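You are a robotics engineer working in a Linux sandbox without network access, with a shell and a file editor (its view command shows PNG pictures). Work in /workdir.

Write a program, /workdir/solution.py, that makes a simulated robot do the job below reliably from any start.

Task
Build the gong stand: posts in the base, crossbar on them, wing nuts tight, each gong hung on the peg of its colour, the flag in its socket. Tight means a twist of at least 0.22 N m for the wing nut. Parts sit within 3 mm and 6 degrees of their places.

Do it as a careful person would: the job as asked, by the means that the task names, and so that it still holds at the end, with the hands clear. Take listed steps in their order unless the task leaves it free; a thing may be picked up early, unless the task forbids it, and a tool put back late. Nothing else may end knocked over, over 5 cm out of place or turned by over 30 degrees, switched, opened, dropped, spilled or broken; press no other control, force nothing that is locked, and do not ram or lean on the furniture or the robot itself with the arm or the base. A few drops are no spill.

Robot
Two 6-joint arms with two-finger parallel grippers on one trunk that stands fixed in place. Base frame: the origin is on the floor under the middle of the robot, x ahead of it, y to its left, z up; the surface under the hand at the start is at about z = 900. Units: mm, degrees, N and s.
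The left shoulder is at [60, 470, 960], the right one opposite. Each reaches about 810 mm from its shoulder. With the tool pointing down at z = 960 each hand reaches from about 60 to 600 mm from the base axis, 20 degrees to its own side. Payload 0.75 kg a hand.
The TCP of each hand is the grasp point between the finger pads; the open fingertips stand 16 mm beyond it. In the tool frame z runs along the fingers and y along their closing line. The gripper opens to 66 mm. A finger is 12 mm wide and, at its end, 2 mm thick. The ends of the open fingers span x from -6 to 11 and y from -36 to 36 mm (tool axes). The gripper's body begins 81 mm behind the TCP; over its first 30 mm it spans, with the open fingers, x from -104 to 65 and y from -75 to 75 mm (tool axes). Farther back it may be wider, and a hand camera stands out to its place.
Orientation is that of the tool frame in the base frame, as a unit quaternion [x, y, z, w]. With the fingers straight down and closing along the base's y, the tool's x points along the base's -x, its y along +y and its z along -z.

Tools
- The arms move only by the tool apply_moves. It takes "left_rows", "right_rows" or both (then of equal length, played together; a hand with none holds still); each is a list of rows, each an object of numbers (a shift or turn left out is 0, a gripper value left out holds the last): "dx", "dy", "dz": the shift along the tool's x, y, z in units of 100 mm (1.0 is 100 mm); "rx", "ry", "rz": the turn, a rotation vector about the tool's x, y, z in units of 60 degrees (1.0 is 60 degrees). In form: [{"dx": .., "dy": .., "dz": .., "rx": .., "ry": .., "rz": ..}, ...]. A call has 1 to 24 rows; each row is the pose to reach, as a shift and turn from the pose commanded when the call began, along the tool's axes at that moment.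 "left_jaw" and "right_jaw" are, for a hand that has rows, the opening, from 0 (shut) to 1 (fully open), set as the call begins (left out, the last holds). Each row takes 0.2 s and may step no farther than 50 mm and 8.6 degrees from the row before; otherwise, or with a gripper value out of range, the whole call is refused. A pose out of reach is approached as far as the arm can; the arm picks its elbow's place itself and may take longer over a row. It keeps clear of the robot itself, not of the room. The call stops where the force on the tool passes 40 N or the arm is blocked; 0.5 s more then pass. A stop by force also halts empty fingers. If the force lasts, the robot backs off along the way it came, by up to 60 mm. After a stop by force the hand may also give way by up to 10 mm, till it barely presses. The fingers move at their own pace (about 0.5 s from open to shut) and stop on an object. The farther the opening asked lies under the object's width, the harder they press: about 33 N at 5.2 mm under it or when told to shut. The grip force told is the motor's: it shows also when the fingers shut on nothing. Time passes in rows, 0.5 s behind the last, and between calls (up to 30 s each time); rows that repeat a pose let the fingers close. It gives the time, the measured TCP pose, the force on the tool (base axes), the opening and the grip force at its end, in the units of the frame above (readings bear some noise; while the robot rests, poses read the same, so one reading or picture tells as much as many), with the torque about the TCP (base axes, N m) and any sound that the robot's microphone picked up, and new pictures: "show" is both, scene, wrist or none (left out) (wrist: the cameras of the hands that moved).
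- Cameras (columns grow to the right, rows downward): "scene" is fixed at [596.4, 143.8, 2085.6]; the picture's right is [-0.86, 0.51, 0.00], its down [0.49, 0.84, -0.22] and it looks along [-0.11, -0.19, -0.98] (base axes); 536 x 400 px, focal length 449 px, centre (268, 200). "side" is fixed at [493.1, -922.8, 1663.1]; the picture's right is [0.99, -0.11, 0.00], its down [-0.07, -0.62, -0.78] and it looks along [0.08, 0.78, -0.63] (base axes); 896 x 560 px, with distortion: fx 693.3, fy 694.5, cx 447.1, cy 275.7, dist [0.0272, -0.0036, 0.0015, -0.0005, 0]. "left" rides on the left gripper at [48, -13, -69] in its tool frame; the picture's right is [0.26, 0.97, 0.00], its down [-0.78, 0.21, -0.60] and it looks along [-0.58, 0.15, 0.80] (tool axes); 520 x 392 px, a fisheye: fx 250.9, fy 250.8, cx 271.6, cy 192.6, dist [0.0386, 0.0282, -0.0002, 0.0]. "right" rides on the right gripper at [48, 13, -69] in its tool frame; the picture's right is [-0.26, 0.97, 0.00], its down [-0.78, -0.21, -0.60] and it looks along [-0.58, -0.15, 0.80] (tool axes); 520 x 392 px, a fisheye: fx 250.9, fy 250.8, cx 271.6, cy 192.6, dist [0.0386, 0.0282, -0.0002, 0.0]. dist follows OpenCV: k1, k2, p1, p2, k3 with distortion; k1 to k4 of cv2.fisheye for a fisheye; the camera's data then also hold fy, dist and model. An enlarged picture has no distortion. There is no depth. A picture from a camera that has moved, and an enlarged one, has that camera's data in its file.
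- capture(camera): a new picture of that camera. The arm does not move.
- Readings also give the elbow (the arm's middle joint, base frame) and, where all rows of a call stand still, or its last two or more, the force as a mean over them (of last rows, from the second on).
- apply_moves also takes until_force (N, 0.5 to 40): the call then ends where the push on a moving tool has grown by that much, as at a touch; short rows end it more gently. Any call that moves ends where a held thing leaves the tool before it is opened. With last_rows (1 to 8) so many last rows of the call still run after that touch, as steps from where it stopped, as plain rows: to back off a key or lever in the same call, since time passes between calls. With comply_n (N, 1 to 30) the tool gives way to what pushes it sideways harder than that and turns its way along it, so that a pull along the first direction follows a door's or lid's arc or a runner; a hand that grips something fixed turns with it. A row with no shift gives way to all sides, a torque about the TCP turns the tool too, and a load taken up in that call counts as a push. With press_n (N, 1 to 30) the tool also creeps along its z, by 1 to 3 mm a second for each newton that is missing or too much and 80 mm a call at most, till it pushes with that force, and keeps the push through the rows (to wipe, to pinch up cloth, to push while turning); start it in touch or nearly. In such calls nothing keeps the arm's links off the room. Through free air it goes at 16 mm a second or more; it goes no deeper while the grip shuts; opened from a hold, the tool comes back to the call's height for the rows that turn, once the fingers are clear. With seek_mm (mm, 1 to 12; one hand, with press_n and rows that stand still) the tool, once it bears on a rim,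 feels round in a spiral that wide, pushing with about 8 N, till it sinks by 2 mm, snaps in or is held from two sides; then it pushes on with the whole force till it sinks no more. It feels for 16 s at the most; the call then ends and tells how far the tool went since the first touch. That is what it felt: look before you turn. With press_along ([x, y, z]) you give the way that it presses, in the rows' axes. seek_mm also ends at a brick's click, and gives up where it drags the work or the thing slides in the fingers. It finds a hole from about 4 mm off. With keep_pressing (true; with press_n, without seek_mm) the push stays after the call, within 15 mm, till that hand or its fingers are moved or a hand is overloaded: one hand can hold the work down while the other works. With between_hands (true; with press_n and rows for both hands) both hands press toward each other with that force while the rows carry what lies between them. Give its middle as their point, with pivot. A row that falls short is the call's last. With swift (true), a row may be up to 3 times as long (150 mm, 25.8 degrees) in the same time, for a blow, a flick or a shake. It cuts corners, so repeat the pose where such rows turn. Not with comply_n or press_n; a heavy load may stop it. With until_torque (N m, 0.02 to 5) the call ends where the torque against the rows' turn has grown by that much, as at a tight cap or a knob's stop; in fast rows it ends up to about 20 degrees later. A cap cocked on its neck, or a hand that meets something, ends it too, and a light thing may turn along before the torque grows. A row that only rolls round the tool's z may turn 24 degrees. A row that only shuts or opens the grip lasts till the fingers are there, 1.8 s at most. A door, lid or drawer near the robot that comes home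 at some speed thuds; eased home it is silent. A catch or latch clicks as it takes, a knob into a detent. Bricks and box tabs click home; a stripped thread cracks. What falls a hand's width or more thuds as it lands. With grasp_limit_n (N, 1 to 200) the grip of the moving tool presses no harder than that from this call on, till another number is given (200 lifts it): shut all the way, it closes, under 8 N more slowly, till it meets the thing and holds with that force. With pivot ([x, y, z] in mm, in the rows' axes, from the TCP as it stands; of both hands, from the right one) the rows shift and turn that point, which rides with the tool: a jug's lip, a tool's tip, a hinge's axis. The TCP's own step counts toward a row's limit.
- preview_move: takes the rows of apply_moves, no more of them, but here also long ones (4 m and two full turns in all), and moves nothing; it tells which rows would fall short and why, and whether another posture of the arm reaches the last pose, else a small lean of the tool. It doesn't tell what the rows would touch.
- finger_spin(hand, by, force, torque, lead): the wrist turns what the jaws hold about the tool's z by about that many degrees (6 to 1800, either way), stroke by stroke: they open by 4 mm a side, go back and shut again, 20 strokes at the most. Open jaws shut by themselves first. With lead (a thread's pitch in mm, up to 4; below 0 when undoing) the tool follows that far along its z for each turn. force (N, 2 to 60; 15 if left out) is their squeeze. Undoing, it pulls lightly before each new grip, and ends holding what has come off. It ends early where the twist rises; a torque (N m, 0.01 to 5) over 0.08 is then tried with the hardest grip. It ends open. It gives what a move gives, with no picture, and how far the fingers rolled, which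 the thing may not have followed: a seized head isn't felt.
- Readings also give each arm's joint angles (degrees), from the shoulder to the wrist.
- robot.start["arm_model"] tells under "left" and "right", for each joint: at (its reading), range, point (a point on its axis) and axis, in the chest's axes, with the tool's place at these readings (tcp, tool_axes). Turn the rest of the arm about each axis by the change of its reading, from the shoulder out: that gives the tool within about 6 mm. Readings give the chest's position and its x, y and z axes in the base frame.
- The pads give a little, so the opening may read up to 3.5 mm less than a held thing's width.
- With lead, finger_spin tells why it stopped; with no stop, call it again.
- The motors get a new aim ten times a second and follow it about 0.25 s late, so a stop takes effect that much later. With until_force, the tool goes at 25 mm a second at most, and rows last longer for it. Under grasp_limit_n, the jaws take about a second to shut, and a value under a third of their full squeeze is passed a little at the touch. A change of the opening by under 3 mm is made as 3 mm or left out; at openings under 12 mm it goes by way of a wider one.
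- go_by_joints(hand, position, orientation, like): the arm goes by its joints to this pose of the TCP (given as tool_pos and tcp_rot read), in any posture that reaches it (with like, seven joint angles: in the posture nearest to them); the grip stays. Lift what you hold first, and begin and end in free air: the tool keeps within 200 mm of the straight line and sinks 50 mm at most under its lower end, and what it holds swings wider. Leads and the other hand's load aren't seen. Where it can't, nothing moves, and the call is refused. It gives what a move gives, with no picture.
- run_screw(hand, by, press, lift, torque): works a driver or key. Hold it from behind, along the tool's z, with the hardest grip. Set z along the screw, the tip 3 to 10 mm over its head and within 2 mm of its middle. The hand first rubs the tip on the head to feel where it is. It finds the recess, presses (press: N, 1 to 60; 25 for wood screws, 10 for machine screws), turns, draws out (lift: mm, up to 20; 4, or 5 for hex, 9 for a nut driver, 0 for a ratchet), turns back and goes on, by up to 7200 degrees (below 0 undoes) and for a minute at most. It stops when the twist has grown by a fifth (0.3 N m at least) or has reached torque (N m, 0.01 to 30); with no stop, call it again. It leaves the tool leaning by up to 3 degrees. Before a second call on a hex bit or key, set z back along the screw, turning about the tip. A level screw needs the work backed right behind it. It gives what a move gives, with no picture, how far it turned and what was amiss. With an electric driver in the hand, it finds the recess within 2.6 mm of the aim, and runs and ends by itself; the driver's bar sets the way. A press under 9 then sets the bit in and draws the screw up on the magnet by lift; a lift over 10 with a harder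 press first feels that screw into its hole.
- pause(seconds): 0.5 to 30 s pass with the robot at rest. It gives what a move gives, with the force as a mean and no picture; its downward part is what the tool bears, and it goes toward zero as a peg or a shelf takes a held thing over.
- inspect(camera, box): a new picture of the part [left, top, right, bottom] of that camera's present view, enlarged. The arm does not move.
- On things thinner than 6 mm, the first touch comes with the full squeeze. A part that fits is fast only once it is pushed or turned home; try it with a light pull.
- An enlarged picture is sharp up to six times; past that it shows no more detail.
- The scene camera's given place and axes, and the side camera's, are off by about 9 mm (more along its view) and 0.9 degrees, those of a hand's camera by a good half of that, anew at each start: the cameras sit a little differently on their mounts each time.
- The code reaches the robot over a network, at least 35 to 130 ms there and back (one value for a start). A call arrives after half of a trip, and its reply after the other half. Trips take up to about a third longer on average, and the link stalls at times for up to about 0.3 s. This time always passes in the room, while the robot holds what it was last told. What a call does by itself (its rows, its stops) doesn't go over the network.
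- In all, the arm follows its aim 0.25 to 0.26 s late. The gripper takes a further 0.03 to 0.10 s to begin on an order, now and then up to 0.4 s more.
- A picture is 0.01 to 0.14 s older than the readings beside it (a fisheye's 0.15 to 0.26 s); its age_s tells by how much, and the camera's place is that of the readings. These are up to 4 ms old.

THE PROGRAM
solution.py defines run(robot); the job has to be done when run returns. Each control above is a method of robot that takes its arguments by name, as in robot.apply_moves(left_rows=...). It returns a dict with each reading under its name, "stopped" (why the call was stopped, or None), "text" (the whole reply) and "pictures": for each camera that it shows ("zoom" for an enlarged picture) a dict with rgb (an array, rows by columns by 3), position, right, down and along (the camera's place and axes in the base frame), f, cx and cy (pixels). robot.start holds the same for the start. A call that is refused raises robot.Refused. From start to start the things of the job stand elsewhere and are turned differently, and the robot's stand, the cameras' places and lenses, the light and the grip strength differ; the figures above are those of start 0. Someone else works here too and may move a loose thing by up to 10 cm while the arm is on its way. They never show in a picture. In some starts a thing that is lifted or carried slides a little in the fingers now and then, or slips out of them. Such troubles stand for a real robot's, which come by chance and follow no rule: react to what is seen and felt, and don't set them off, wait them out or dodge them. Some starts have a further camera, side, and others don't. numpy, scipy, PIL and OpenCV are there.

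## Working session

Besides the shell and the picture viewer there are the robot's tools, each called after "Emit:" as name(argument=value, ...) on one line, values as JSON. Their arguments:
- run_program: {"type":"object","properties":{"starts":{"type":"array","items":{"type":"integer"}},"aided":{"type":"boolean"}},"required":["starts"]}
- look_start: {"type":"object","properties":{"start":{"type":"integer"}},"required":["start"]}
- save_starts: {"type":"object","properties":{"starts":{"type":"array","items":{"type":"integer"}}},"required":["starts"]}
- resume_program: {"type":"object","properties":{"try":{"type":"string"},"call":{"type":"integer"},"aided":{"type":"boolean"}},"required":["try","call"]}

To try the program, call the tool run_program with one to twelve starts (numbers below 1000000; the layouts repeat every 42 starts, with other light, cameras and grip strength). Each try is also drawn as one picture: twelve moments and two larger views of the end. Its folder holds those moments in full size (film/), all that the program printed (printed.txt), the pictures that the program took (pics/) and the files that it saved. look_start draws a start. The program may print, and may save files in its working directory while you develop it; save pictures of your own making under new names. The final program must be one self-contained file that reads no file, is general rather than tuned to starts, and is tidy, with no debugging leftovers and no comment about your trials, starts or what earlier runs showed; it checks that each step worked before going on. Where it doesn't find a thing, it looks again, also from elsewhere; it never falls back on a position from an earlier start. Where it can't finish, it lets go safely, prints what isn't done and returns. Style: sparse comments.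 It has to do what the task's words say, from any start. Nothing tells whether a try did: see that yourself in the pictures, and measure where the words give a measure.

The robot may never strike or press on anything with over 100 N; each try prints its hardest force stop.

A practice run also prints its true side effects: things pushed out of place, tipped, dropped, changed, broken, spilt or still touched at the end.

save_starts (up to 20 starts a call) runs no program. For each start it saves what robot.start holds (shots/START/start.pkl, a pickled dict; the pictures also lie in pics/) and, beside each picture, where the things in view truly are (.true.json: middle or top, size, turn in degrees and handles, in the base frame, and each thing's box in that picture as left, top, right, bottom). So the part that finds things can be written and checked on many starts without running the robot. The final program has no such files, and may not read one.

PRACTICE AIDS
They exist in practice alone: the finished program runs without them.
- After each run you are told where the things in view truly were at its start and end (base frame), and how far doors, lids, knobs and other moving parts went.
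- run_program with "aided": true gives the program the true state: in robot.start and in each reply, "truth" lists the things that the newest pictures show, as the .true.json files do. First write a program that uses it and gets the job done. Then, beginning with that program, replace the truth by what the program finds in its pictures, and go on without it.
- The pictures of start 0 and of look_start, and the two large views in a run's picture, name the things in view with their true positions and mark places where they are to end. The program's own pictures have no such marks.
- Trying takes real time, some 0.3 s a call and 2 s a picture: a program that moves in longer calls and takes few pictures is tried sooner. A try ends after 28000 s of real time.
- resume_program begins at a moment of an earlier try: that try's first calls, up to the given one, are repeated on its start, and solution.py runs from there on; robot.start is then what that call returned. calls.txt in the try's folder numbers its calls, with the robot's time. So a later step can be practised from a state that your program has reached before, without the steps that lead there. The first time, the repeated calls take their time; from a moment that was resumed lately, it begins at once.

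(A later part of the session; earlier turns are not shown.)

```bash
cd /workdir/src; cat s20_view.py s25_space.py s30_chain.py s35_world.py
```

```text
# ---------------------------------------------------------------- pictures and fitting

class View:
    """A picture and the pose of its camera."""

    def __init__(self, picture, T=None):
        self.rgb = np.ascontiguousarray(picture["rgb"], np.uint8)
        self.height, self.width = self.rgb.shape[:2]
        self.focal = np.array([picture["f"], picture.get("fy", picture["f"])])
        self.centre = np.array([picture["cx"], picture["cy"]]) - .5
        self.dist = picture["dist"] if picture.get("model") == "fisheye" else None
        axes = np.c_[picture["right"], picture["down"], picture["along"]]
        self.told = pose(picture["position"], Rotation.from_matrix(axes).as_matrix())
        self.T = self.told if T is None else T
        self.image = cv2.GaussianBlur(self.rgb.astype(np.float32), (0, 0), .7)
        self.maps = {}

    def shrunk(self, k):
        if k == 1:
            return self
        small = copy.copy(self)
        small.width, small.height, small.maps = self.width // k, self.height // k, {}
        small.focal, small.centre = self.focal / k, (self.centre + .5) / k - .5
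        whole = self.rgb[:small.height * k, :small.width * k].astype(np.float32)
        small.image = cv2.GaussianBlur(cv2.resize(whole, (small.width, small.height), interpolation=cv2.INTER_AREA),
                                       (0, 0), .6)
        return small

    def scale(self, point):
        """Pixels to the millimetre there."""
        p = at(inv(self.T), point)
        return self.focal[0] / max(p[2] if self.dist is None else norm(p), 20)

    def pixels(self, points):
        p = at(inv(self.T), points)
        if self.dist is None:
            return p[..., :2] / np.maximum(p[..., 2:], 1e-3) * self.focal + self.centre
        r = np.maximum(np.linalg.norm(p[..., :2], axis=-1, keepdims=True), 1e-9)
        t = np.arctan2(r, p[..., 2:])
        bent = t * (1 + sum(k * t ** (2 * i + 2) for i, k in enumerate(self.dist)))
        return p[..., :2] / r * bent * self.focal + self.centre

    def inside(self, uv, margin=3):
        ok = (uv >= margin).all(-1) & (uv < (self.width - 1 - margin, self.height - 1 - margin)).all(-1)
        return ok if self.dist is None else ok & (np.linalg.norm((uv - self.centre) / self.focal, axis=-1) < 1.08)

    def sample(self, uv, image=None):
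        grid = uv.reshape(len(uv), -1, 2).astype(np.float32)
        image = self.image if image is None else image
        out = cv2.remap(image, grid[..., 0], grid[..., 1], cv2.INTER_LINEAR, borderMode=cv2.BORDER_REPLICATE)
        return out.reshape(*uv.shape[:-1], -1)

    def edge_maps(self, slack):
        """Edge strength by direction (16 signed, then 8 unsigned), spread over slack pixels."""
        if 0 not in self.maps:
            gx, gy = (cv2.Sobel(self.image, cv2.CV_32F, *d, scale=1 / 8) for d in ((1, 0), (0, 1)))
            level = cv2.blur(self.image.mean(2), (5, 5)) + 40
            whole = np.sqrt((gx ** 2 + gy ** 2).mean(2)) + 1e-3
            power = (whole / level) ** 2
            power = power / (power + .03 ** 2)
            maps = self.maps[0] = np.zeros((24, self.height, self.width), np.uint8)
            for k in range(8):
                along = cv2.addWeighted(gx, np.cos(k * np.pi / 8), gy, np.sin(k * np.pi / 8), 0)
                maps[16 + k] = 255 * power * ((along ** 2).mean(2) / whole ** 2) ** 4
                maps[k] = maps[16 + k] * (along.mean(2) > 0)
                maps[8 + k] = maps[16 + k] - maps[k]
        if slack not in self.maps:
            disc = cv2.getStructuringElement(cv2.MORPH_ELLIPSE, (slack // 2 * 2 + 1,) * 2)
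            self.maps[slack] = np.array([cv2.GaussianBlur(cv2.dilate(m, disc), (0, 0), slack * .6)
                                         for m in self.maps[0]])
        return self.maps[slack]


class Outline:
    """The visible edge samples of placed shapes in a view, and how they shift with a twist about the pivot."""

    def __init__(self, view, placed, others, pivot):
        eye, rows = view.T[:3, 3], []
        for shape, T in placed:
            r = shape.seen_from(at(inv(T), eye))
            rows.append(np.c_[at(T, r[:, :3]), r[:, 3:6] @ T[:3, :3].T, r[:, 6:]])
        self.keep = np.zeros(sum(map(len, rows)), bool)
        rows = np.vstack(rows)
        index = np.flatnonzero(view.inside(view.pixels(rows[:, :3])) & ((rows[:, :3] - eye) @ view.T[:3, 2] > 10))
        for shapes, grow in ((placed, -.35), (others, .3)):
            for shape, T in shapes:
                index = index[~shape.hides(at(inv(T), eye), at(inv(T), rows[index, :3]), grow)]
        self.keep[index] = True
        rows = rows[index]
        self.view, self.points, self.sign = view, rows[:, :3], rows[:, 7]
        self.uv = view.pixels(self.points)
        slide = np.stack([view.pixels(self.points + .05 * a) - self.uv for a in (X, Y, Z)], -1) / .05
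        tangent = np.einsum("nij,nj->ni", slide, rows[:, 3:6])
        self.normal = unit(tangent)[:, ::-1] * (-1, 1)
        self.weight = np.minimum(np.linalg.norm(tangent, axis=1) * rows[:, 6] / 4, 1)
        arm = np.radians(self.points - pivot)
        self.jac = np.concatenate([slide, np.cross(arm[:, None], slide)], 2)

    def scores(self, twists, slack):
        maps = self.view.edge_maps(slack)
        pick = np.arange(0, len(self.uv), len(self.uv) // 350 + 1)
        towards = self.normal[pick] * np.where(self.sign[pick] < 0, -1, 1)[:, None]
        way = np.round(np.arctan2(towards[:, 1], towards[:, 0]) * 8 / np.pi).astype(int) % 16
        way = np.where(self.sign[pick] == 0, 16 + way % 8, way)
        u, v = ((self.uv[pick, k] + .5).astype(np.float32) + (twists @ self.jac[pick, k].T).astype(np.float32)
                for k in (0, 1))
        u, v = np.clip(u, 0, self.view.width - 1).astype(int), np.clip(v, 0, self.view.height - 1).astype(int)
        return maps[way, v, u] @ self.weight[pick] / self.weight[pick].sum() / 255

    def match(self, reach):
        """Per sample, the offset along its normal to the most likely edge, and that edge's strength."""
        steps = np.arange(-np.ceil(reach) - 2, np.ceil(reach) + 2.1, .5)
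        line = self.uv[:, None] + steps[None, :, None] * self.normal[:, None]
        side = self.normal[:, None, ::-1] * (1, -1)
        lanes = np.array([self.view.sample(line + k * side) for k in (-1, 0, 1)])
        values, askew = lanes.mean(0), ((lanes[2] - lanes[0])[:, 2:-2] ** 2).mean(2)
        rise = values[:, 2:] - values[:, :-2]
        power = np.sqrt((rise ** 2).mean(2))
        contrast = (power / (values[:, 1:-1].mean(2) + 40))[:, 1:-1]
        right = (rise.mean(2) * self.sign[:, None] >= 0)[:, 1:-1]
        before, here, after = power[:, :-2], power[:, 1:-1], power[:, 2:]
        offset = steps[2:-2] + .25 * (before - after) / np.minimum(before - 2 * here + after, -1e-6)
        peak = (here >= before) & (here > after) & right
        strength = np.where(peak, contrast ** 2 / (contrast ** 2 + .025 ** 2) / (1 + (askew / (here ** 2 + .1)) ** 2), 0)
        offset = np.where(peak, offset, 0)
        best = (strength * (contrast + .1) * np.exp(-.5 * (offset / (.6 * reach)) ** 2)).argmax(1)
        rows = np.arange(len(best))
        return offset[rows, best], strength[rows, best]


class Fit:
    """Moves placed shapes as one body, within a prior spread, till their edges lie on those in the view."""

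    def __init__(self, view, placed, cov, pivot, others=()):
        self.placed, self.others, self.pivot = placed, others, pivot
        self.root = np.linalg.cholesky(cov + 1e-6 * np.eye(6))
        self.prior = np.linalg.inv(self.root @ self.root.T)
        self.d, self.quality, self.support, self.info = np.zeros(6), 0.0, 0.0, np.zeros((6, 6))
        line = self.outline(view, self.d)
        if len(line.uv) < 8:
            return
        doubt = np.sqrt(((line.jac @ self.root) ** 2).sum((1, 2)).mean())
        shrink = int(np.clip(min(doubt / 7, np.ptp(line.uv, axis=0).max() / 45), 1, 4))
        small = view.shrunk(shrink)
        starts = [self.d] + (self.search(small) if doubt > 1.5 else [])
        best = max((self.refine(small, d) for d in starts), key=lambda result: result[0])
        if shrink > 1:
            best = self.refine(view, best[1])
        _, self.d, self.quality, self.support, self.info = best

    def outline(self, view, d):
        move = twist(d, self.pivot)
        return Outline(view, [(shape, move @ T) for shape, T in self.placed], self.others, self.pivot + d[:3])

    def search(self, view):
        line = self.outline(view, np.zeros(6))
        if len(line.uv) < 8:
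            return []
        shift = line.jac @ self.root
        gains, axes = np.linalg.eigh(np.einsum("nij,nik->jk", shift, shift) / len(shift))
        gains = np.sqrt(np.maximum(gains, 1e-9))
        slack = next((s for s in (1, 2, 4) if np.prod(np.maximum(3 * gains / s, 1)) < 3000), 8)
        trials = np.r_[np.zeros((1, 6)), RNG.normal(size=(4000, 6))]
        while True:
            scores = line.scores(trials @ self.root.T, slack) - .004 * (trials ** 2).sum(1)
            order, best = np.argsort(-scores), []
            while len(order) and len(best) < (12 if slack > 1 else 3):
                best.append(trials[order[0]])
                order = order[np.linalg.norm((trials[order] - best[-1]) @ axes * gains, axis=1) > 1.5 * slack]
            if slack == 1:
                return [self.root @ b for b in best]
            jitter = RNG.normal(size=(len(best), 200, 6)) * np.minimum(.7 * slack / gains, .7)
            trials = np.r_[best, (np.array(best)[:, None] + jitter @ axes.T).reshape(-1, 6)]
            slack //= 2

    def refine(self, view, d):
        for reach in (4, 3, 2.5, 2):
            line = self.outline(view, d)
            if len(line.uv) < 8:
                return -1.0, d, 0.0, 0.0, np.zeros((6, 6))
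            offset, strength = line.match(reach)
            jac, step = np.einsum("ni,nij->nj", line.normal, line.jac), np.zeros(6)
            for _ in range(4):
                trust = line.weight * strength / (1 + ((offset - jac @ step) / (.4 * reach)) ** 2) ** 2
                info = (jac.T * trust) @ jac
                step = np.linalg.solve(info + self.prior, (jac.T * trust) @ offset - self.prior @ d)
            d = untwist(twist(step, self.pivot + d[:3]) @ twist(d, self.pivot), self.pivot)
        slack = max(.9, .25 * view.scale(self.pivot))
        support = float((line.weight * strength) @ np.exp(-.5 * ((offset - jac @ step) / slack) ** 2))
        quality = support / line.weight.sum()
        return quality - .004 * d @ self.prior @ d, d, quality, support, info

    def measurement(self, view):
        """Rows and values of unit noise; edges err together, so only a few count as independent."""
        gain = min(10 / max(self.support, 1), .5) / (.3 + .2 * view.scale(self.pivot)) ** 2
        sizes, axes = np.linalg.eigh(self.info)
        sizes, axes = sizes[sizes > 1e-6], axes[:, sizes > 1e-6]
        return (axes * np.sqrt(gain * sizes)).T, axes.T @ (self.info + self.prior) @ self.d * np.sqrt(gain / sizes)
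# ---------------------------------------------------------------- clearance

def box(x, y, z, T=np.eye(4)):
    low, high = np.array([x, y, z], float).T
    return T @ pose((low + high) / 2), (high - low) / 2


def skin(boxes, step):
    """Points on the faces of boxes."""
    points = []
    for T, half in boxes:
        grid = box_points(*(np.linspace(-h, h, int(np.ceil(2 * h / step)) + 1) for h in half))
        points.append(at(T, grid[(np.abs(grid) > half - 1e-6).any(1)]))
    return np.vstack(points)


def box_distance(local, half):
    out = np.abs(local) - half
    return np.sqrt((np.maximum(out, 0) ** 2).sum(-1)) + np.minimum(out.max(-1), 0)


def placed_boxes(boxes, T):
    return [(T @ B, half) for B, half in boxes]


class Cloud:
    """Surface points, each with the room that it asks for, in bunches that speed up the test against boxes."""

    FAR = 15.0

    def __init__(self, points, radius):
        bunches, todo = [], [np.c_[points, np.broadcast_to(radius, len(points))]]
        while todo:
            p = todo.pop()
            if len(p) <= 24:
                bunches.append(np.resize(p, (24, 4)))
            else:
                todo += np.array_split(p[p[:, np.ptp(p[:, :3], axis=0).argmax()].argsort()], 2)
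        self.bunches = np.array(bunches)
        self.centres = self.bunches[..., :3].mean(1)
        self.bounds = (np.linalg.norm(self.bunches[..., :3] - self.centres[:, None], axis=2)
                       + self.bunches[..., 3]).max(1)

    def gaps(self, poses, boxes):
        """The least gap to the boxes at each pose, up to FAR."""
        poses = np.reshape(poses, (-1, 4, 4))
        gaps = np.full(len(poses), self.FAR)
        if not boxes or not len(poses):
            return gaps
        halves = np.array([half for _, half in boxes])
        local = np.linalg.inv(np.array([T for T, _ in boxes])) @ poses[:, None]
        middle = self.centres.mean(0)
        whole = (np.linalg.norm(self.centres - middle, axis=1) + self.bounds).max()
        m, b = np.nonzero(box_distance(local[..., :3, :3] @ middle + local[..., :3, 3], halves) < whole + self.FAR)
        R, t = local[m, b, :3, :3].swapaxes(1, 2), local[m, b, None, :3, 3]
        k, g = np.nonzero(box_distance(self.centres @ R + t, halves[b, None]) < self.bounds + self.FAR)
        near = box_distance(self.bunches[g, :, :3] @ R[k] + t[k], halves[b[k], None]) - self.bunches[g, :, 3]
        np.minimum.at(gaps, m[k], near.min(1))
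        return gaps


HAND = [box((-30, 32), (-76, 76), (-100, -80)), box((-26, 26), (-28, 28), (-225, -100)),
        box((-23, 23), (-22, 22), (-14, 14), pose((-81, 0, -111), rot(Y, 25))),
        box((-62, -26), (-16, 16), (-140, -108)), box((32, 68), (-26, 26), (-94, -60))]
FOREARM = [box((-35, 35), (-35, 35), (-40, 310))]
FOREARM_CLOUD = Cloud(np.outer(np.arange(-20, 311, 22), Z), 48)
# Rows of z, least and most x, inner and outer y of a finger
FINGER = np.array([(16, -.3, 9.4, 0, 2.6), (-25, -14.8, 17.8, 3.8, 20), (-43, -21, 31, 5, 30),
                   (-60, -27, 35, 6, 33), (-80, -27, 35, 7, 33)])
FINGER_LEVELS = np.array([16, 12.5, 9, 5, 1, -4, -10, -17, -25, -34, -43, -52, -61, -70, -80])


def finger_section(z):
    return [np.interp(-z, -FINGER[:, 0], FINGER[:, k]) for k in range(1, 5)]


def hand_boxes(width):
    boxes = list(HAND)
    for front, back in zip(FINGER_LEVELS[::2], FINGER_LEVELS[2::2]):
        x0, x1, _, outer = finger_section(.3 * front + .7 * back)
        y = width / 2 + np.array([finger_section(front)[2], outer])
        boxes += [box((x0, x1), y, (back, front)), box((x0, x1), -y[::-1], (back, front))]
    return boxes


@functools.lru_cache(None)
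def hand_cloud(width):
    points = [skin(HAND, 13)]
    for z in FINGER_LEVELS:
        x0, x1, inner, outer = finger_section(z)
        for side in (-1, 1):
            points.append(box_points(np.linspace(x0, x1, 4 if z > -20 else 6),
                                     side * (width / 2 + np.linspace(inner, outer, 2 if z > 0 else 3)), [z]))
    points = np.vstack(points)
    return Cloud(points, np.interp(points[:, 2], (-80, -25, 12, 16), (5, 2, 0, -.8)))
# ---------------------------------------------------------------- arm kinematics

def turns(axis, degrees):
    c, s = np.cos(np.radians(degrees)), np.sin(np.radians(degrees))
    i, j = (axis + 1) % 3, (axis + 2) % 3
    R = np.zeros(np.shape(degrees) + (3, 3))
    R[..., axis, axis], R[..., i, i], R[..., j, j], R[..., j, i], R[..., i, j] = 1, c, c, s, -s
    return R


def tool_reading(reply, name):
    return pose(reply[name + "_tool_pos"], Rotation.from_quat(reply[name + "_tcp_rot"]).as_matrix())


class Chain:
    """Waist, shoulder, elbow and a spherical wrist, seen from the shoulder; all angles zero is straight up."""

    USED = [0, 1, 3, 4, 5, 6]

    def __init__(self, model):
        point, axis, read = (np.array(model[key], float)[self.USED] for key in ("point", "axis", "at"))
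        self.shoulder = point[1]
        self.upper, self.fore, self.hand = (norm(b - a) for a, b in
                                            ((point[1], point[2]), (point[2], point[4]), (point[4], model["tcp"])))
        tool = pose(model["tcp"] - self.shoulder, Rotation.from_matrix(np.transpose(model["tool_axes"])).as_matrix())
        q = min(self.solve(tool)[0], key=lambda q: abs(abs(q[3]) - abs(read[3])))
        self.sign = np.sign((self.axes(q)[0] * axis).sum(1))
        self.zero = q - self.sign * read
        self.low, self.high = np.sort(np.array(model["range"])[self.USED].T * self.sign + self.zero, 0)

    def links(self, q):
        """The elbow, the wrist, the forearm's axes and the tool's pose."""
        q = np.moveaxis(np.asarray(q, float), -1, 0)
        waist = turns(2, q[0])
        forearm = waist @ turns(1, q[1] + q[2])
        elbow = (waist @ turns(1, q[1]))[..., 2] * self.upper
        wrist = elbow + forearm[..., 2] * self.fore
        T = np.zeros(q.shape[1:] + (4, 4))
        T[..., :3, :3] = forearm @ turns(2, q[3]) @ turns(1, q[4]) @ turns(2, q[5])
        T[..., :3, 3], T[..., 3, 3] = wrist + T[..., :3, 2] * self.hand, 1
        return elbow, wrist, forearm, T

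    def tool(self, q):
        return self.links(q)[3]

    def axes(self, q):
        elbow, wrist, forearm, T = self.links(q)
        return (np.array([Z, forearm[:, 1], forearm[:, 1], forearm[:, 2], forearm @ turns(2, q[3])[:, 1], T[:3, 2]]),
                np.array([0 * Z, 0 * Z, elbow, wrist, wrist, wrist]))

    def jacobian(self, q):
        """The tool's twist in its own axes for a degree of each joint."""
        (axes, points), T = self.axes(q), self.tool(q)
        return np.r_[T[:3, :3].T @ np.radians(np.cross(axes, T[:3, 3] - points)).T, T[:3, :3].T @ axes.T]

    def solve(self, T):
        """Both wrist postures for each pose, and how many millimetres of reach are to spare."""
        wrist = T[..., :3, 3] - self.hand * T[..., :3, 2]
        far, a, b = np.linalg.norm(wrist, axis=-1), self.upper, self.fore
        bend = np.arccos(np.clip((far ** 2 - a * a - b * b) / (2 * a * b), -1, 1))
        lean = np.arccos(wrist[..., 2] / far) - np.arctan2(b * np.sin(bend), a + b * np.cos(bend))
        arm = np.degrees([np.arctan2(wrist[..., 1], wrist[..., 0]), lean, bend])
        M = np.swapaxes(turns(2, arm[0]) @ turns(1, arm[1] + arm[2]), -1, -2) @ T[..., :3, :3]
        both = [[*arm, *np.degrees([np.arctan2(s * M[..., 1, 2], s * M[..., 0, 2]),
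                                    s * np.arccos(np.clip(M[..., 2, 2], -1, 1)),
                                    np.arctan2(s * M[..., 2, 1], -s * M[..., 2, 0])])] for s in (1, -1)]
        return np.moveaxis(np.array(both), (0, 1), (-2, -1)), a + b - far

    def nearest(self, T, like):
        both = like + (self.solve(T)[0] - like + 180) % 360 - 180
        return both[np.abs(both - like).sum(1).argmin()]
# ---------------------------------------------------------------- what is known of the world

def carry(T, pivot):
    """Turns a twist in T's own axes into one in the world's axes about the pivot."""
    R = T[:3, :3]
    return np.block([[R, np.radians(skew(T[:3, 3] - pivot) @ R)], [0 * R, R]])


class Beliefs:
    """A Kalman filter over the errors of all frames: cameras, arms and things."""

    def __init__(self):
        self.frames, self.cov = [], np.zeros((0, 0))

    def saved(self):
        return self.cov.copy(), [dict(vars(frame_)) for frame_ in self.frames]

    def restore(self, saved):
        self.cov = saved[0].copy()
        for frame_, state in zip(self.frames, saved[1]):
            vars(frame_).update(state)

    def effect(self, a, b, pivot):
        return a.effect(pivot) - (b.effect(pivot) if b else 0)

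    def spread(self, a, b, pivot):
        H = self.effect(a, b, pivot)
        return H @ self.cov @ H.T

    def learn(self, a, b, pivot, rows, values, noise, gate=np.inf):
        """Takes in that rows times a's twist against b equals the values, unless that is too much of a surprise."""
        H = rows @ self.effect(a, b, pivot)
        link = self.cov @ H.T
        weigh = np.linalg.inv(H @ link + noise)
        if values @ weigh @ values > gate:
            return False
        self.cov = self.cov - link @ weigh @ link.T
        self.cov = (self.cov + self.cov.T) / 2
        errors = link @ weigh @ values
        for frame_ in self.frames:
            frame_.nudge(errors[frame_.slot])
        return True

    def tell(self, a, b, W, sigmas):
        """Takes in that a lies at W against b, to within sigmas along and about W's axes."""
        rows = np.linalg.inv(carry(W, W[:3, 3]))
        self.learn(a, b, W[:3, 3], rows, rows @ untwist(W @ inv(a.W), W[:3, 3]), np.diag(np.square(sigmas)))


class Frame:
    def __init__(self, beliefs, T, sigmas, parent=None):
        self.beliefs, self.T, self.parent = beliefs, T, parent
        self.slot = slice(len(beliefs.cov), len(beliefs.cov) + 6)
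        beliefs.cov = np.pad(beliefs.cov, (0, 6))
        beliefs.cov[self.slot, self.slot] = np.diag(np.square(sigmas))
        beliefs.frames.append(self)

    @property
    def W(self):
        return self.parent.W @ self.T if self.parent else self.T

    def own_effect(self, pivot):
        return carry(self.W, pivot)

    def effect(self, pivot):
        H = self.parent.effect(pivot) if self.parent else np.zeros((6, len(self.beliefs.cov)))
        H[:, self.slot] += self.own_effect(pivot)
        return H

    def nudge(self, d):
        self.T = self.T @ twist(d, 0 * Z)

    def fade(self, keep):
        self.beliefs.cov[self.slot] *= keep
        self.beliefs.cov[:, self.slot] *= keep

    def loosen(self, sigmas, about=None):
        """Adds doubt along and about the axes of a world pose, or the frame's own."""
        about = self.W if about is None else about
        A = np.linalg.solve(carry(self.W, about[:3, 3]), carry(about, about[:3, 3]))
        self.beliefs.cov[self.slot, self.slot] += (A * np.square(sigmas)) @ A.T

    def attach(self, parent):
        W, A = self.W, np.eye(len(self.beliefs.cov))
        A[self.slot] = np.linalg.solve(carry(W, W[:3, 3]), self.beliefs.effect(self, parent, W[:3, 3]))
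        self.beliefs.cov = A @ self.beliefs.cov @ A.T
        self.parent, self.T = parent, inv(parent.W) @ W if parent else W

    def put(self, W, sigmas, parent=None, about=None):
        self.parent, self.T = parent, inv(parent.W) @ W if parent else W
        self.fade(0)
        self.loosen(sigmas, about)

    def rides_on(self, other):
        return self is other or (self.parent is not None and self.parent.rides_on(other))


class Marker:
    """A pose that is fixed on a frame."""

    def __init__(self, on, T):
        self.W, self.effect = on.W @ T, on.effect


class Joints(Frame):
    """The pose that the joint readings give, with the errors of their zeros."""

    def __init__(self, beliefs, chain, parent):
        super().__init__(beliefs, np.eye(4), (1, 1, 1, 2.5, 2.5, 2.5), parent)
        self.chain, self.read, self.offset = chain, np.zeros(6), np.zeros(6)

    def own_effect(self, pivot):
        return carry(self.W, pivot) @ self.chain.jacobian(self.read + self.offset)

    def nudge(self, d):
        self.offset = self.offset + d
        self.T = self.chain.tool(self.read + self.offset)
```

```bash
cd /workdir/src; cat s40_arm.py s45_kinds.py
```

```text
# ---------------------------------------------------------------- moving an arm

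DOWN = np.diag([-1.0, 1, -1])
OPEN = 66
# Degrees that each joint gives way: per metre of lever to elbow, wrist and tool, per litre of load, and by friction
SAG = np.array([(0, 1, 0, 0, 0, 0), (0, 1.1, 1.1, 0, 0, 0), (0, .8, .85, 2.1, 1.5, 0)])
LOAD_SAG = np.array([0, 7.5, 8, 24, 13, 0])
FRICTION = np.array([(.25, .14, .19, .1, .07, .18), (0, .45, .28, .15, .3, 0)])


def eased(count):
    t = np.arange(1, count + 1) / count
    return t * t * (3 - 2 * t)


def joint_path(a, b, count):
    """A straight way in the joints, save that the wrist stops rolling while it passes through its straight."""
    t = np.r_[0, eased(count)]
    rolled = t
    if a[4] * b[4] < 0:
        rolled = np.r_[0, np.cumsum(np.diff(t) * (np.abs(a[4] + (t[1:] + t[:-1]) / 2 * (b[4] - a[4])) > 10) + 1e-9)]
        rolled /= rolled[-1]
    return (a + np.c_[t, t, t, rolled, t, rolled] * (b - a))[1:]


class Arm:
    def __init__(self, world, name):
        start, beliefs = world.robot.start, world.beliefs
        self.world, self.name, self.side = world, name, 1 if name == "left" else -1
        self.chain = Chain(start["arm_model"][name])
        chest = pose(start["chest position"], Rotation.from_matrix(np.transpose(start["chest axes"])).as_matrix())
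        self.stand = chest @ pose(self.chain.shoulder)
        self.foot = Frame(beliefs, self.stand, (6, 6, 3, .6, .6, .6))
        self.joints = Joints(beliefs, self.chain, self.foot)
        self.tool = Frame(beliefs, np.eye(4), 6 * [.1], self.joints)
        mount = inv(tool_reading(start, name)) @ View(start["pictures"][name]).told
        self.camera = Frame(beliefs, mount, (5, 5, 6, .4, .4, .4), self.tool)
        self.take_readings(start)
        self.aim, self.way, self.bias = self.q, np.zeros(6), np.zeros(6)
        self.held = self.grip = None

    @property
    def q(self):
        return self.joints.read

    @property
    def W(self):
        return self.tool.W

    def take_readings(self, reply):
        chain, name = self.chain, self.name
        angles = np.array(reply[name + "_joint angles"])[chain.USED] * chain.sign + chain.zero
        q = chain.nearest(inv(self.stand) @ tool_reading(reply, name), angles)
        change = np.abs(q - self.q).sum()
        keep = np.exp(-change / 150)
        self.tool.T = twist(keep * untwist(self.tool.T, 0 * Z), 0 * Z)
        self.tool.fade(keep)
        self.joints.read = q
        self.joints.nudge(0)
        self.tool.loosen(np.sqrt(1.003 + .04 * min(change, 3) - keep ** 2) * np.array([.4, .4, .4, .15, .15, .15]))
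        self.reply, self.width = reply, reply[name + "_width"]
        self.wrench = np.r_[reply[name + "_wrist_force"], reply[name + "_wrist_torque"]]

    def solve(self, W):
        """Joint readings in both wrist postures for true tool poses, and how well the arm is placed there."""
        both, spare = self.chain.solve(inv(self.foot.W) @ W @ inv(self.tool.T))
        both = both - self.joints.offset
        room = np.minimum(both - self.chain.low, self.chain.high - both).min(-1)
        return both, np.minimum.reduce(np.broadcast_arrays(
            room - 4, np.abs(both[..., 4]) - 14, spare[..., None] - 7, self.fold_gap(both)))

    def nearest(self, W, like):
        offset = self.joints.offset
        return self.chain.nearest(inv(self.foot.W) @ W @ inv(self.tool.T), like + offset) - offset

    def fold_gap(self, q):
        """The gap between the hand's outer parts and its own forearm."""
        back = -(turns(2, -q[..., 5]) @ turns(1, -q[..., 4]))[..., 2]
        parts = np.array([(-85, 0, 85), (0, 62, 110), (0, -62, 110)])
        along = np.maximum(back @ parts.T, 0)
        return (np.sqrt((parts ** 2).sum(1) - along ** 2) - (62, 50, 50)).min(-1)

    def poses(self, q):
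        """True poses of the tool and of the forearm."""
        elbow, _, axes, T = self.chain.links(q + self.joints.offset)
        forearm = T.copy()
        forearm[..., :3, :3], forearm[..., :3, 3] = axes, elbow
        return self.foot.W @ T @ self.tool.T, self.foot.W @ forearm

    def boxes(self, q=None, width=None):
        tool, forearm = self.poses(self.q if q is None else q)
        return placed_boxes(hand_boxes(self.width if width is None else width), tool) + placed_boxes(FOREARM, forearm)

    def load(self):
        """The room that the held thing needs in case it has slid, and where it sits on the tool."""
        if not self.held:
            return None
        points, inside = self.held.kind.points, inv(self.W) @ self.held.W
        return Cloud(points, .1 * np.maximum(np.linalg.norm(at(inside, points), axis=1) - 30, 0)), inside

    def gaps(self, q, boxes, width, load=None):
        tool, forearm = self.poses(q)
        gaps = np.minimum(hand_cloud(round(width)).gaps(tool, boxes), FOREARM_CLOUD.gaps(forearm, boxes))
        return gaps if load is None else np.minimum(gaps, load[0].gaps(tool @ load[1], boxes))

    def lag(self, q, way):
        """How far the aim has to lie from the joints, against their sag and friction."""
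        (axes, points), (elbow, wrist, _, T) = self.chain.axes(q), self.chain.links(q)
        levers = np.array([(np.cross(p - points, -Z) * axes).sum(1) / 1000 for p in (elbow, wrist, T[:3, 3])])
        sag = (levers * SAG).sum(0) + levers[2] * LOAD_SAG * (self.held.kind.volume if self.held else 0)
        return way * (FRICTION[0] + FRICTION[1] * np.abs(sag)) - sag + self.bias

    def send(self, aims, jaw=None, **how):
        """Plays rows to these joint aims; tells why it stopped, if it did."""
        if jaw is not None:
            how[self.name + "_jaw"] = float(np.clip(jaw / OPEN, 0, 1))
        todo, stride = list(aims), 3 if how.get("swift") else 1
        while todo:
            rows, origin, last = [], inv(self.chain.tool(self.aim)), np.eye(4)
            while todo and len(rows) < 24:
                T = origin @ self.chain.tool(todo[0])
                step = inv(last) @ T
                if norm(step[:3, 3]) > 48 * stride or norm(rotvec(step[:3, :3])) > 8.3 * stride:
                    todo.insert(0, (self.aim + todo[0]) / 2)
                    continue
                values = np.r_[T[:3, 3] / 100, rotvec(T[:3, :3]) / 60]
                rows.append(dict(zip(("dx", "dy", "dz", "rx", "ry", "rz"), values.tolist())))
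                self.aim, last = todo.pop(0), T
            reply = self.world.act("apply_moves", **{self.name + "_rows": rows}, **how)
            if reply["stopped"]:
                self.bias = np.zeros(6)
                self.aim = self.q + self.lag(self.q, 0)
            for arm in self.world.arms:
                if arm.held and arm.width < max(arm.grip.width - 4, arm.grip.width / 3):
                    raise Slipped(arm)
            if reply["stopped"]:
                return reply["stopped"]
        return None

    def play(self, path, touching=False, **how):
        """Follows joint readings, one a row. In free air it learns from what it misses by."""
        aims, last = [], self.q
        for q in path:
            self.way, last = np.clip(self.way + (q - last) / .15, -1, 1), q
            aims.append(q + self.lag(q, self.way))
        stopped = self.send(aims, **how)
        miss = path[-1] - self.q
        if not touching and not stopped and np.abs(miss).max() < 2.5:
            self.bias = np.clip(self.bias + .5 * miss, -1.2, 1.2)
        return stopped

    def path_through(self, poses, like=None):
        path = [self.q if like is None else like]
        for W in poses:
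            path.append(self.nearest(W, path[-1]))
        path = np.array(path)
        if ((path[1:] < self.chain.low + 1).any() or (path[1:] > self.chain.high - 1).any()
                or path[1:, 2].min() < 9 or np.abs(np.diff(path, axis=0)).max() > 30):
            raise NoWay("the way is out of the %s arm's reach" % self.name)
        return path[1:]

    def line(self, W, step=12.0, start=None, **how):
        start = self.W if start is None else start
        d = untwist(W @ inv(start), start[:3, 3])
        count = int(max(norm(d[:3]) / step, 2.5 * norm(d[3:]) / step)) + 2
        return self.play(self.path_through([between(start, W, t) for t in eased(count)]), **how)

    def settle(self, W, within=.6, point=(0, 0, 0), loose=None, tries=8):
        """Corrects till a point of the tool is where the pose puts it; along the loose way less is asked."""
        for _ in range(tries):
            miss = at(W, point) - at(self.W, point)
            if loose is not None:
                miss -= .7 * loose * (miss @ loose)
            if norm(miss) < within and norm(rotvec(W[:3, :3] @ self.W[:3, :3].T)) < .8:
                return True
            self.line(W)
        return False

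    def set_jaw(self, opening, **how):
        self.send([self.aim] * 4, opening, **how)

    def route(self, goal):
        """Joint postures to pass through, found by trying by-ways; what is carried stays over the bench if it can."""
        boxes, ends = self.world.boxes(self), np.array([self.q, goal])
        tools, load = self.poses(ends)[0], self.load()
        tight = self.gaps(ends, boxes, self.width, load)
        inland = min(30, *self.world.inland(tools[:, :3, 3])) if load else None

        def free(a, b, attempt):
            if a[4] * b[4] < 0 and np.abs(b - a)[[3, 5]].max() > 6 * (abs(a[4] - b[4]) - 20):
                return False
            path = joint_path(a, b, int(np.abs(b - a) @ (1, 1, .8, .4, .4, .3) / 1.4) + 3)
            tips, widen = self.poses(path)[0][:, :3, 3], .12 / (1 + attempt / 100)
            need = np.min([gap - 1.5 + widen * np.abs(path - end) @ (6, 6, 5, 2, 2, 1) for gap, end in zip(tight, ends)], 0)
            if load and self.world.inland(tips).min() < inland - 15 - attempt / 2:
                return False
            return bool(tips[:, 0].min() > min(170, self.W[0, 3] - 5) and self.fold_gap(path).min() > -4
                        and (self.gaps(path, boxes, self.width, load) > np.minimum(need, 12)).all())

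        if free(self.q, goal, 0):
            return [goal]
        trees = [[self.q]], [[goal]]
        for attempt in range(500):
            if attempt % 4 == 3:
                k = RNG.integers(2)
                via = self.nearest(shifted(backed(tools[k], RNG.uniform(0, 90)), RNG.uniform(0, 70) * Z), ends[k])
            else:
                via = self.q + RNG.choice([0, .5, 1, RNG.random()]) * (goal - self.q)
                via += min(.3 + attempt / 30, 3) * (RNG.normal(size=6) * (10, 7, 9, 12, 12, 12) - (0, 10, 4, 0, 0, 0))
            via = np.clip(via, np.maximum(self.chain.low + 5, (-120, -60, 20, -180, -180, -180)), self.chain.high - 5)
            if abs(via[4]) < 15 or self.gaps(via, boxes, self.width, load)[0] < 10:
                continue
            found = []
            for tree in trees:
                ways = sorted(tree[1:], key=lambda way: norm(way[-1] - via))[:2]
                found.append(next((way + [via] for way in tree[:1] + ways if free(way[-1], via, attempt)), None))
                tree += [found[-1]] if found[-1] else []
            if all(found):
                return found[0][1:] + found[1][-2::-1]
        raise NoWay("no free way for the %s arm" % self.name)

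    def travel(self, goal):
        path = [self.q]
        for via in self.route(goal):
            size = np.abs(via - path[-1])
            pace = 5 if self.held else 7
            path += list(joint_path(path[-1], via, int(max(size[:3].sum() * 1.3, size[3:].sum() * .9) / pace) + 3))
        stopped = self.play(path[1:])
        if stopped or np.abs(self.q - goal).max() > 5:
            raise NoWay("the %s arm was held up: %s" % (self.name, stopped or (self.q - goal).round()))

    def go_by_joints(self, q):
        aim = q + self.lag(q, 0)
        T = self.stand @ self.chain.tool(aim)
        self.world.act("go_by_joints", hand=self.name, position=T[:3, 3].tolist(),
                       orientation=Rotation.from_matrix(T[:3, :3]).as_quat().tolist(),
                       like=np.insert((aim - self.chain.zero) * self.chain.sign, 2, 0).tolist())
        self.aim = aim
# ---------------------------------------------------------------- kinds of things and their grips

Grip = collections.namedtuple("Grip", "T width cost yields skims", defaults=(0.0, 5.0, False))
PLAY = 12


def grips_about(point, closing, ahead, width, leans, cost=0.0, depth=11.0, yields=5.0):
    """Tool poses that pinch a point, from the way ahead leaned about the closing line."""
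    grips = []
    for lean, flip in itertools.product(leans, (1, -1)):
        R = frame(rot(closing, lean) @ ahead, flip * closing)
        grips.append(Grip(pose(point - R @ (4.5, 0, depth), R), width, cost, yields))
    return grips


def skimming_grips(point, closing, down, width, beyond, cost):
    """Grips for a thing that lies flat: the fingertips go only so far beyond the point."""
    grips = []
    for lean in range(-45, 46, 15):
        corner = np.abs(rot(Z, lean)[0]) @ (2, 4.9, 0)
        grips += grips_about(point + (beyond - corner) * down, closing, down, width, [lean], cost + abs(lean) / 5, 14)
    return [grip._replace(skims=True) for grip in grips]


class Kind:
    """Its looks, its room, its grips and the ways it can rest, each as a turn about its x axis."""

    def __init__(self, shape, boxes, grips=(), rests=(0,), paint="odd", rolls=False):
        self.shape, self.boxes, self.paint, self.rolls = shape, boxes, paint, rolls
        self.points = skin(boxes, 6 if max(half.max() for _, half in boxes) < 80 else 10)
        self.cloud = Cloud(self.points, 0)
        self.centre = (self.points.min(0) + self.points.max(0)) / 2
        self.grips = [g for g in grips if hand_cloud(round(g.width + 6)).gaps(g.T, boxes)[0] > 0
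                      and hand_cloud(round(g.width + PLAY)).gaps(backed(g.T, 52), boxes)[0] > 13]
        self.size, self.volume = norm(np.ptp(self.points, axis=0)), sum(8e-6 * half.prod() for _, half in boxes)
        turned = [pose(-R @ self.centre, R) for R in turns(0, np.array(rests))]
        self.rests = [shifted(T, -Z * at(T, self.points)[:, 2].min()) for T in turned]


def post_kind():
    grips = []
    for closing in (X, Y):
        for z, cost in ((45, 4), (65, 0), (85, 1), (102, 3)):
            grips += grips_about(z * Z, closing, -Z, 16, range(-135, 136, 15), cost, 9)
        for z, side in itertools.product((65, 90), (1, -1)):
            grips += skimming_grips(z * Z, closing, side * np.cross(Z, closing), 16, 6.5, 10)
    return Kind(post_shape(), [box((-8, 8), (-8, 8), (0, 112)), box((-3, 3), (-3, 3), (112, 138))], grips,
                (90, 0))


def bar_kind():
    boxes, grips = [box((-150, 150), (-9, 9), (0, 14)), box((-8, 8), (-8, 8), (14, 27.5))], []
    for x in PEGS:
        boxes += [box((x - 6.5, x + 6.5), (-20, -9), (.5, 13.5)), box((x - 4, x + 4), (-35, -20), (3, 11))]
    for x in (8, -33.5, 47):
        grips += grips_about(np.array([x, 0, 7.5]), Y, -Z, 18, range(-40, 41, 10), abs(x) / 4, 12.5)
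        grips += grips_about(np.array([x, 0, 5.8]), Y, -Z, 18, range(-20, 21, 10), abs(x) / 4 - 8, 12.5)
    for x in (-33.5, 19, 47):
        for ahead in (Y, -Y):
            grips += grips_about(np.array([x, 0, 7]), Z, ahead, 14, range(-45, 46, 15), abs(x) / 8, 10)
    return Kind(bar_shape(), boxes, grips, (0, -90))


def nut_kind():
    boxes = [box((-8.5, 8.5), (-8.5, 8.5), (0, 12)), box((-17.5, 17.5), (-2, 2), (6, 22.5))]
    grips = [grip for roll, depth in itertools.product((0, -12, 12, -24, 24), (10, 13)) for grip in
             grips_about(18 * Z, rot(Z, roll) @ X, -Z, 35, range(-150, 151, 15), abs(roll) + 4 * (depth - 10), depth)]
    for ahead, roll, skew_ in itertools.product((Y, -Y), (0, -18, 18), (0, -18, 18)):
        R, cost = rot(X, roll) @ rot(Y, skew_), 30 + abs(roll) + abs(skew_)
        grips += grips_about(11.5 * Z, R @ Z, R @ ahead, 23 + abs(skew_) / 3, range(-45, 46, 15), cost, 13.5, 19)
    for roll in (0, -20, 20):
        grips += grips_about(7 * Z, rot(Z, roll) @ Y, -Z, 17, range(-135, 136, 15), 12 + abs(roll), 12)
    return Kind(nut_shape(), boxes, grips, (90, 0, 180), rolls=True)


def gong_kind(colour):
    w = GONG_WIDTH[colour]
    top = w + 33
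    boxes = [box((-w / 2, w / 2), (-2, 2), (0, w)), box((-10, 10), (-2, 2), (w, top))]
    across = [*range(-135, -44, 15), *range(45, 136, 15)]
    grips = (grips_about((top - 7) * Z, X, -Z, 20, range(-90, 91, 15), 0)
             + grips_about((w + 8) * Z, X, -Z, 20, across, 1)
             + grips_about((top - 12) * Z, X, -Z, 20, across, 30, 15)
             + grips_about(w / 2 * Z, X, -Z, w, across, 1))
    for down in (Y, -Y):
        grips += skimming_grips(.6 * w * Z, X, down, w, 1.1, 40) + skimming_grips((w + 9) * Z, X, down, 20, 1.1, 43)
    return Kind(gong_shape(colour), boxes, grips, (90,))


def flag_kind():
    boxes = [box((-6, 6), (-6, 6), (0, 44)), box((-2, 2), (-2, 2), (44, 75)), box((2, 20), (-1, 1), (50, 75)),
             box((20, 36), (-1, 1), (56, 68))]
    grips = []
    for turn in range(0, 180, 15):
        grips += grips_about(32 * Z, rot(Z, turn) @ X, -Z, 12, range(-105, 106, 15))
    for turn in (-9, 0, 9, 171, 180, 189):
        grips += skimming_grips(30 * Z, rot(Z, turn) @ X, rot(Z, turn) @ Y, 12, 4, 10)
    return Kind(flag_shape(), boxes, grips, (90, -90), rolls=True)


def base_kind():
    boxes = [box((-150, 150), (-40, 40), (0, 8))] + [box((x - 14, x + 14), (-14, 14), (8, 34)) for x in (-SPAN, SPAN)]
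    return Kind(base_shape(), boxes, paint="dark")


def holder_kind(sx, sy, sz):
    return Kind(holder_shape(sx, sy, sz), [box((-sx / 2, sx / 2), (-sy / 2, sy / 2), (0, sz))], paint="wood")


Place = collections.namedtuple("Place", "parent T tips within")


class Thing(Frame):
    def __init__(self, beliefs, name, kind):
        super().__init__(beliefs, pose(R=rot(Z, -90)), 6 * [0])
        self.name, self.kind, self.found, self.mounted = name, kind, False, False
        self.home = self.place = None

    @property
    def centre(self):
        return at(self.W, self.kind.centre)

    @property
    def boxes(self):
        return placed_boxes(self.kind.boxes, self.W)

    def in_place(self):
        parent, T, tips, within = self.place
        return np.linalg.norm(at(self.W, tips) - at(parent.W @ T, tips), axis=1).max() < within
```

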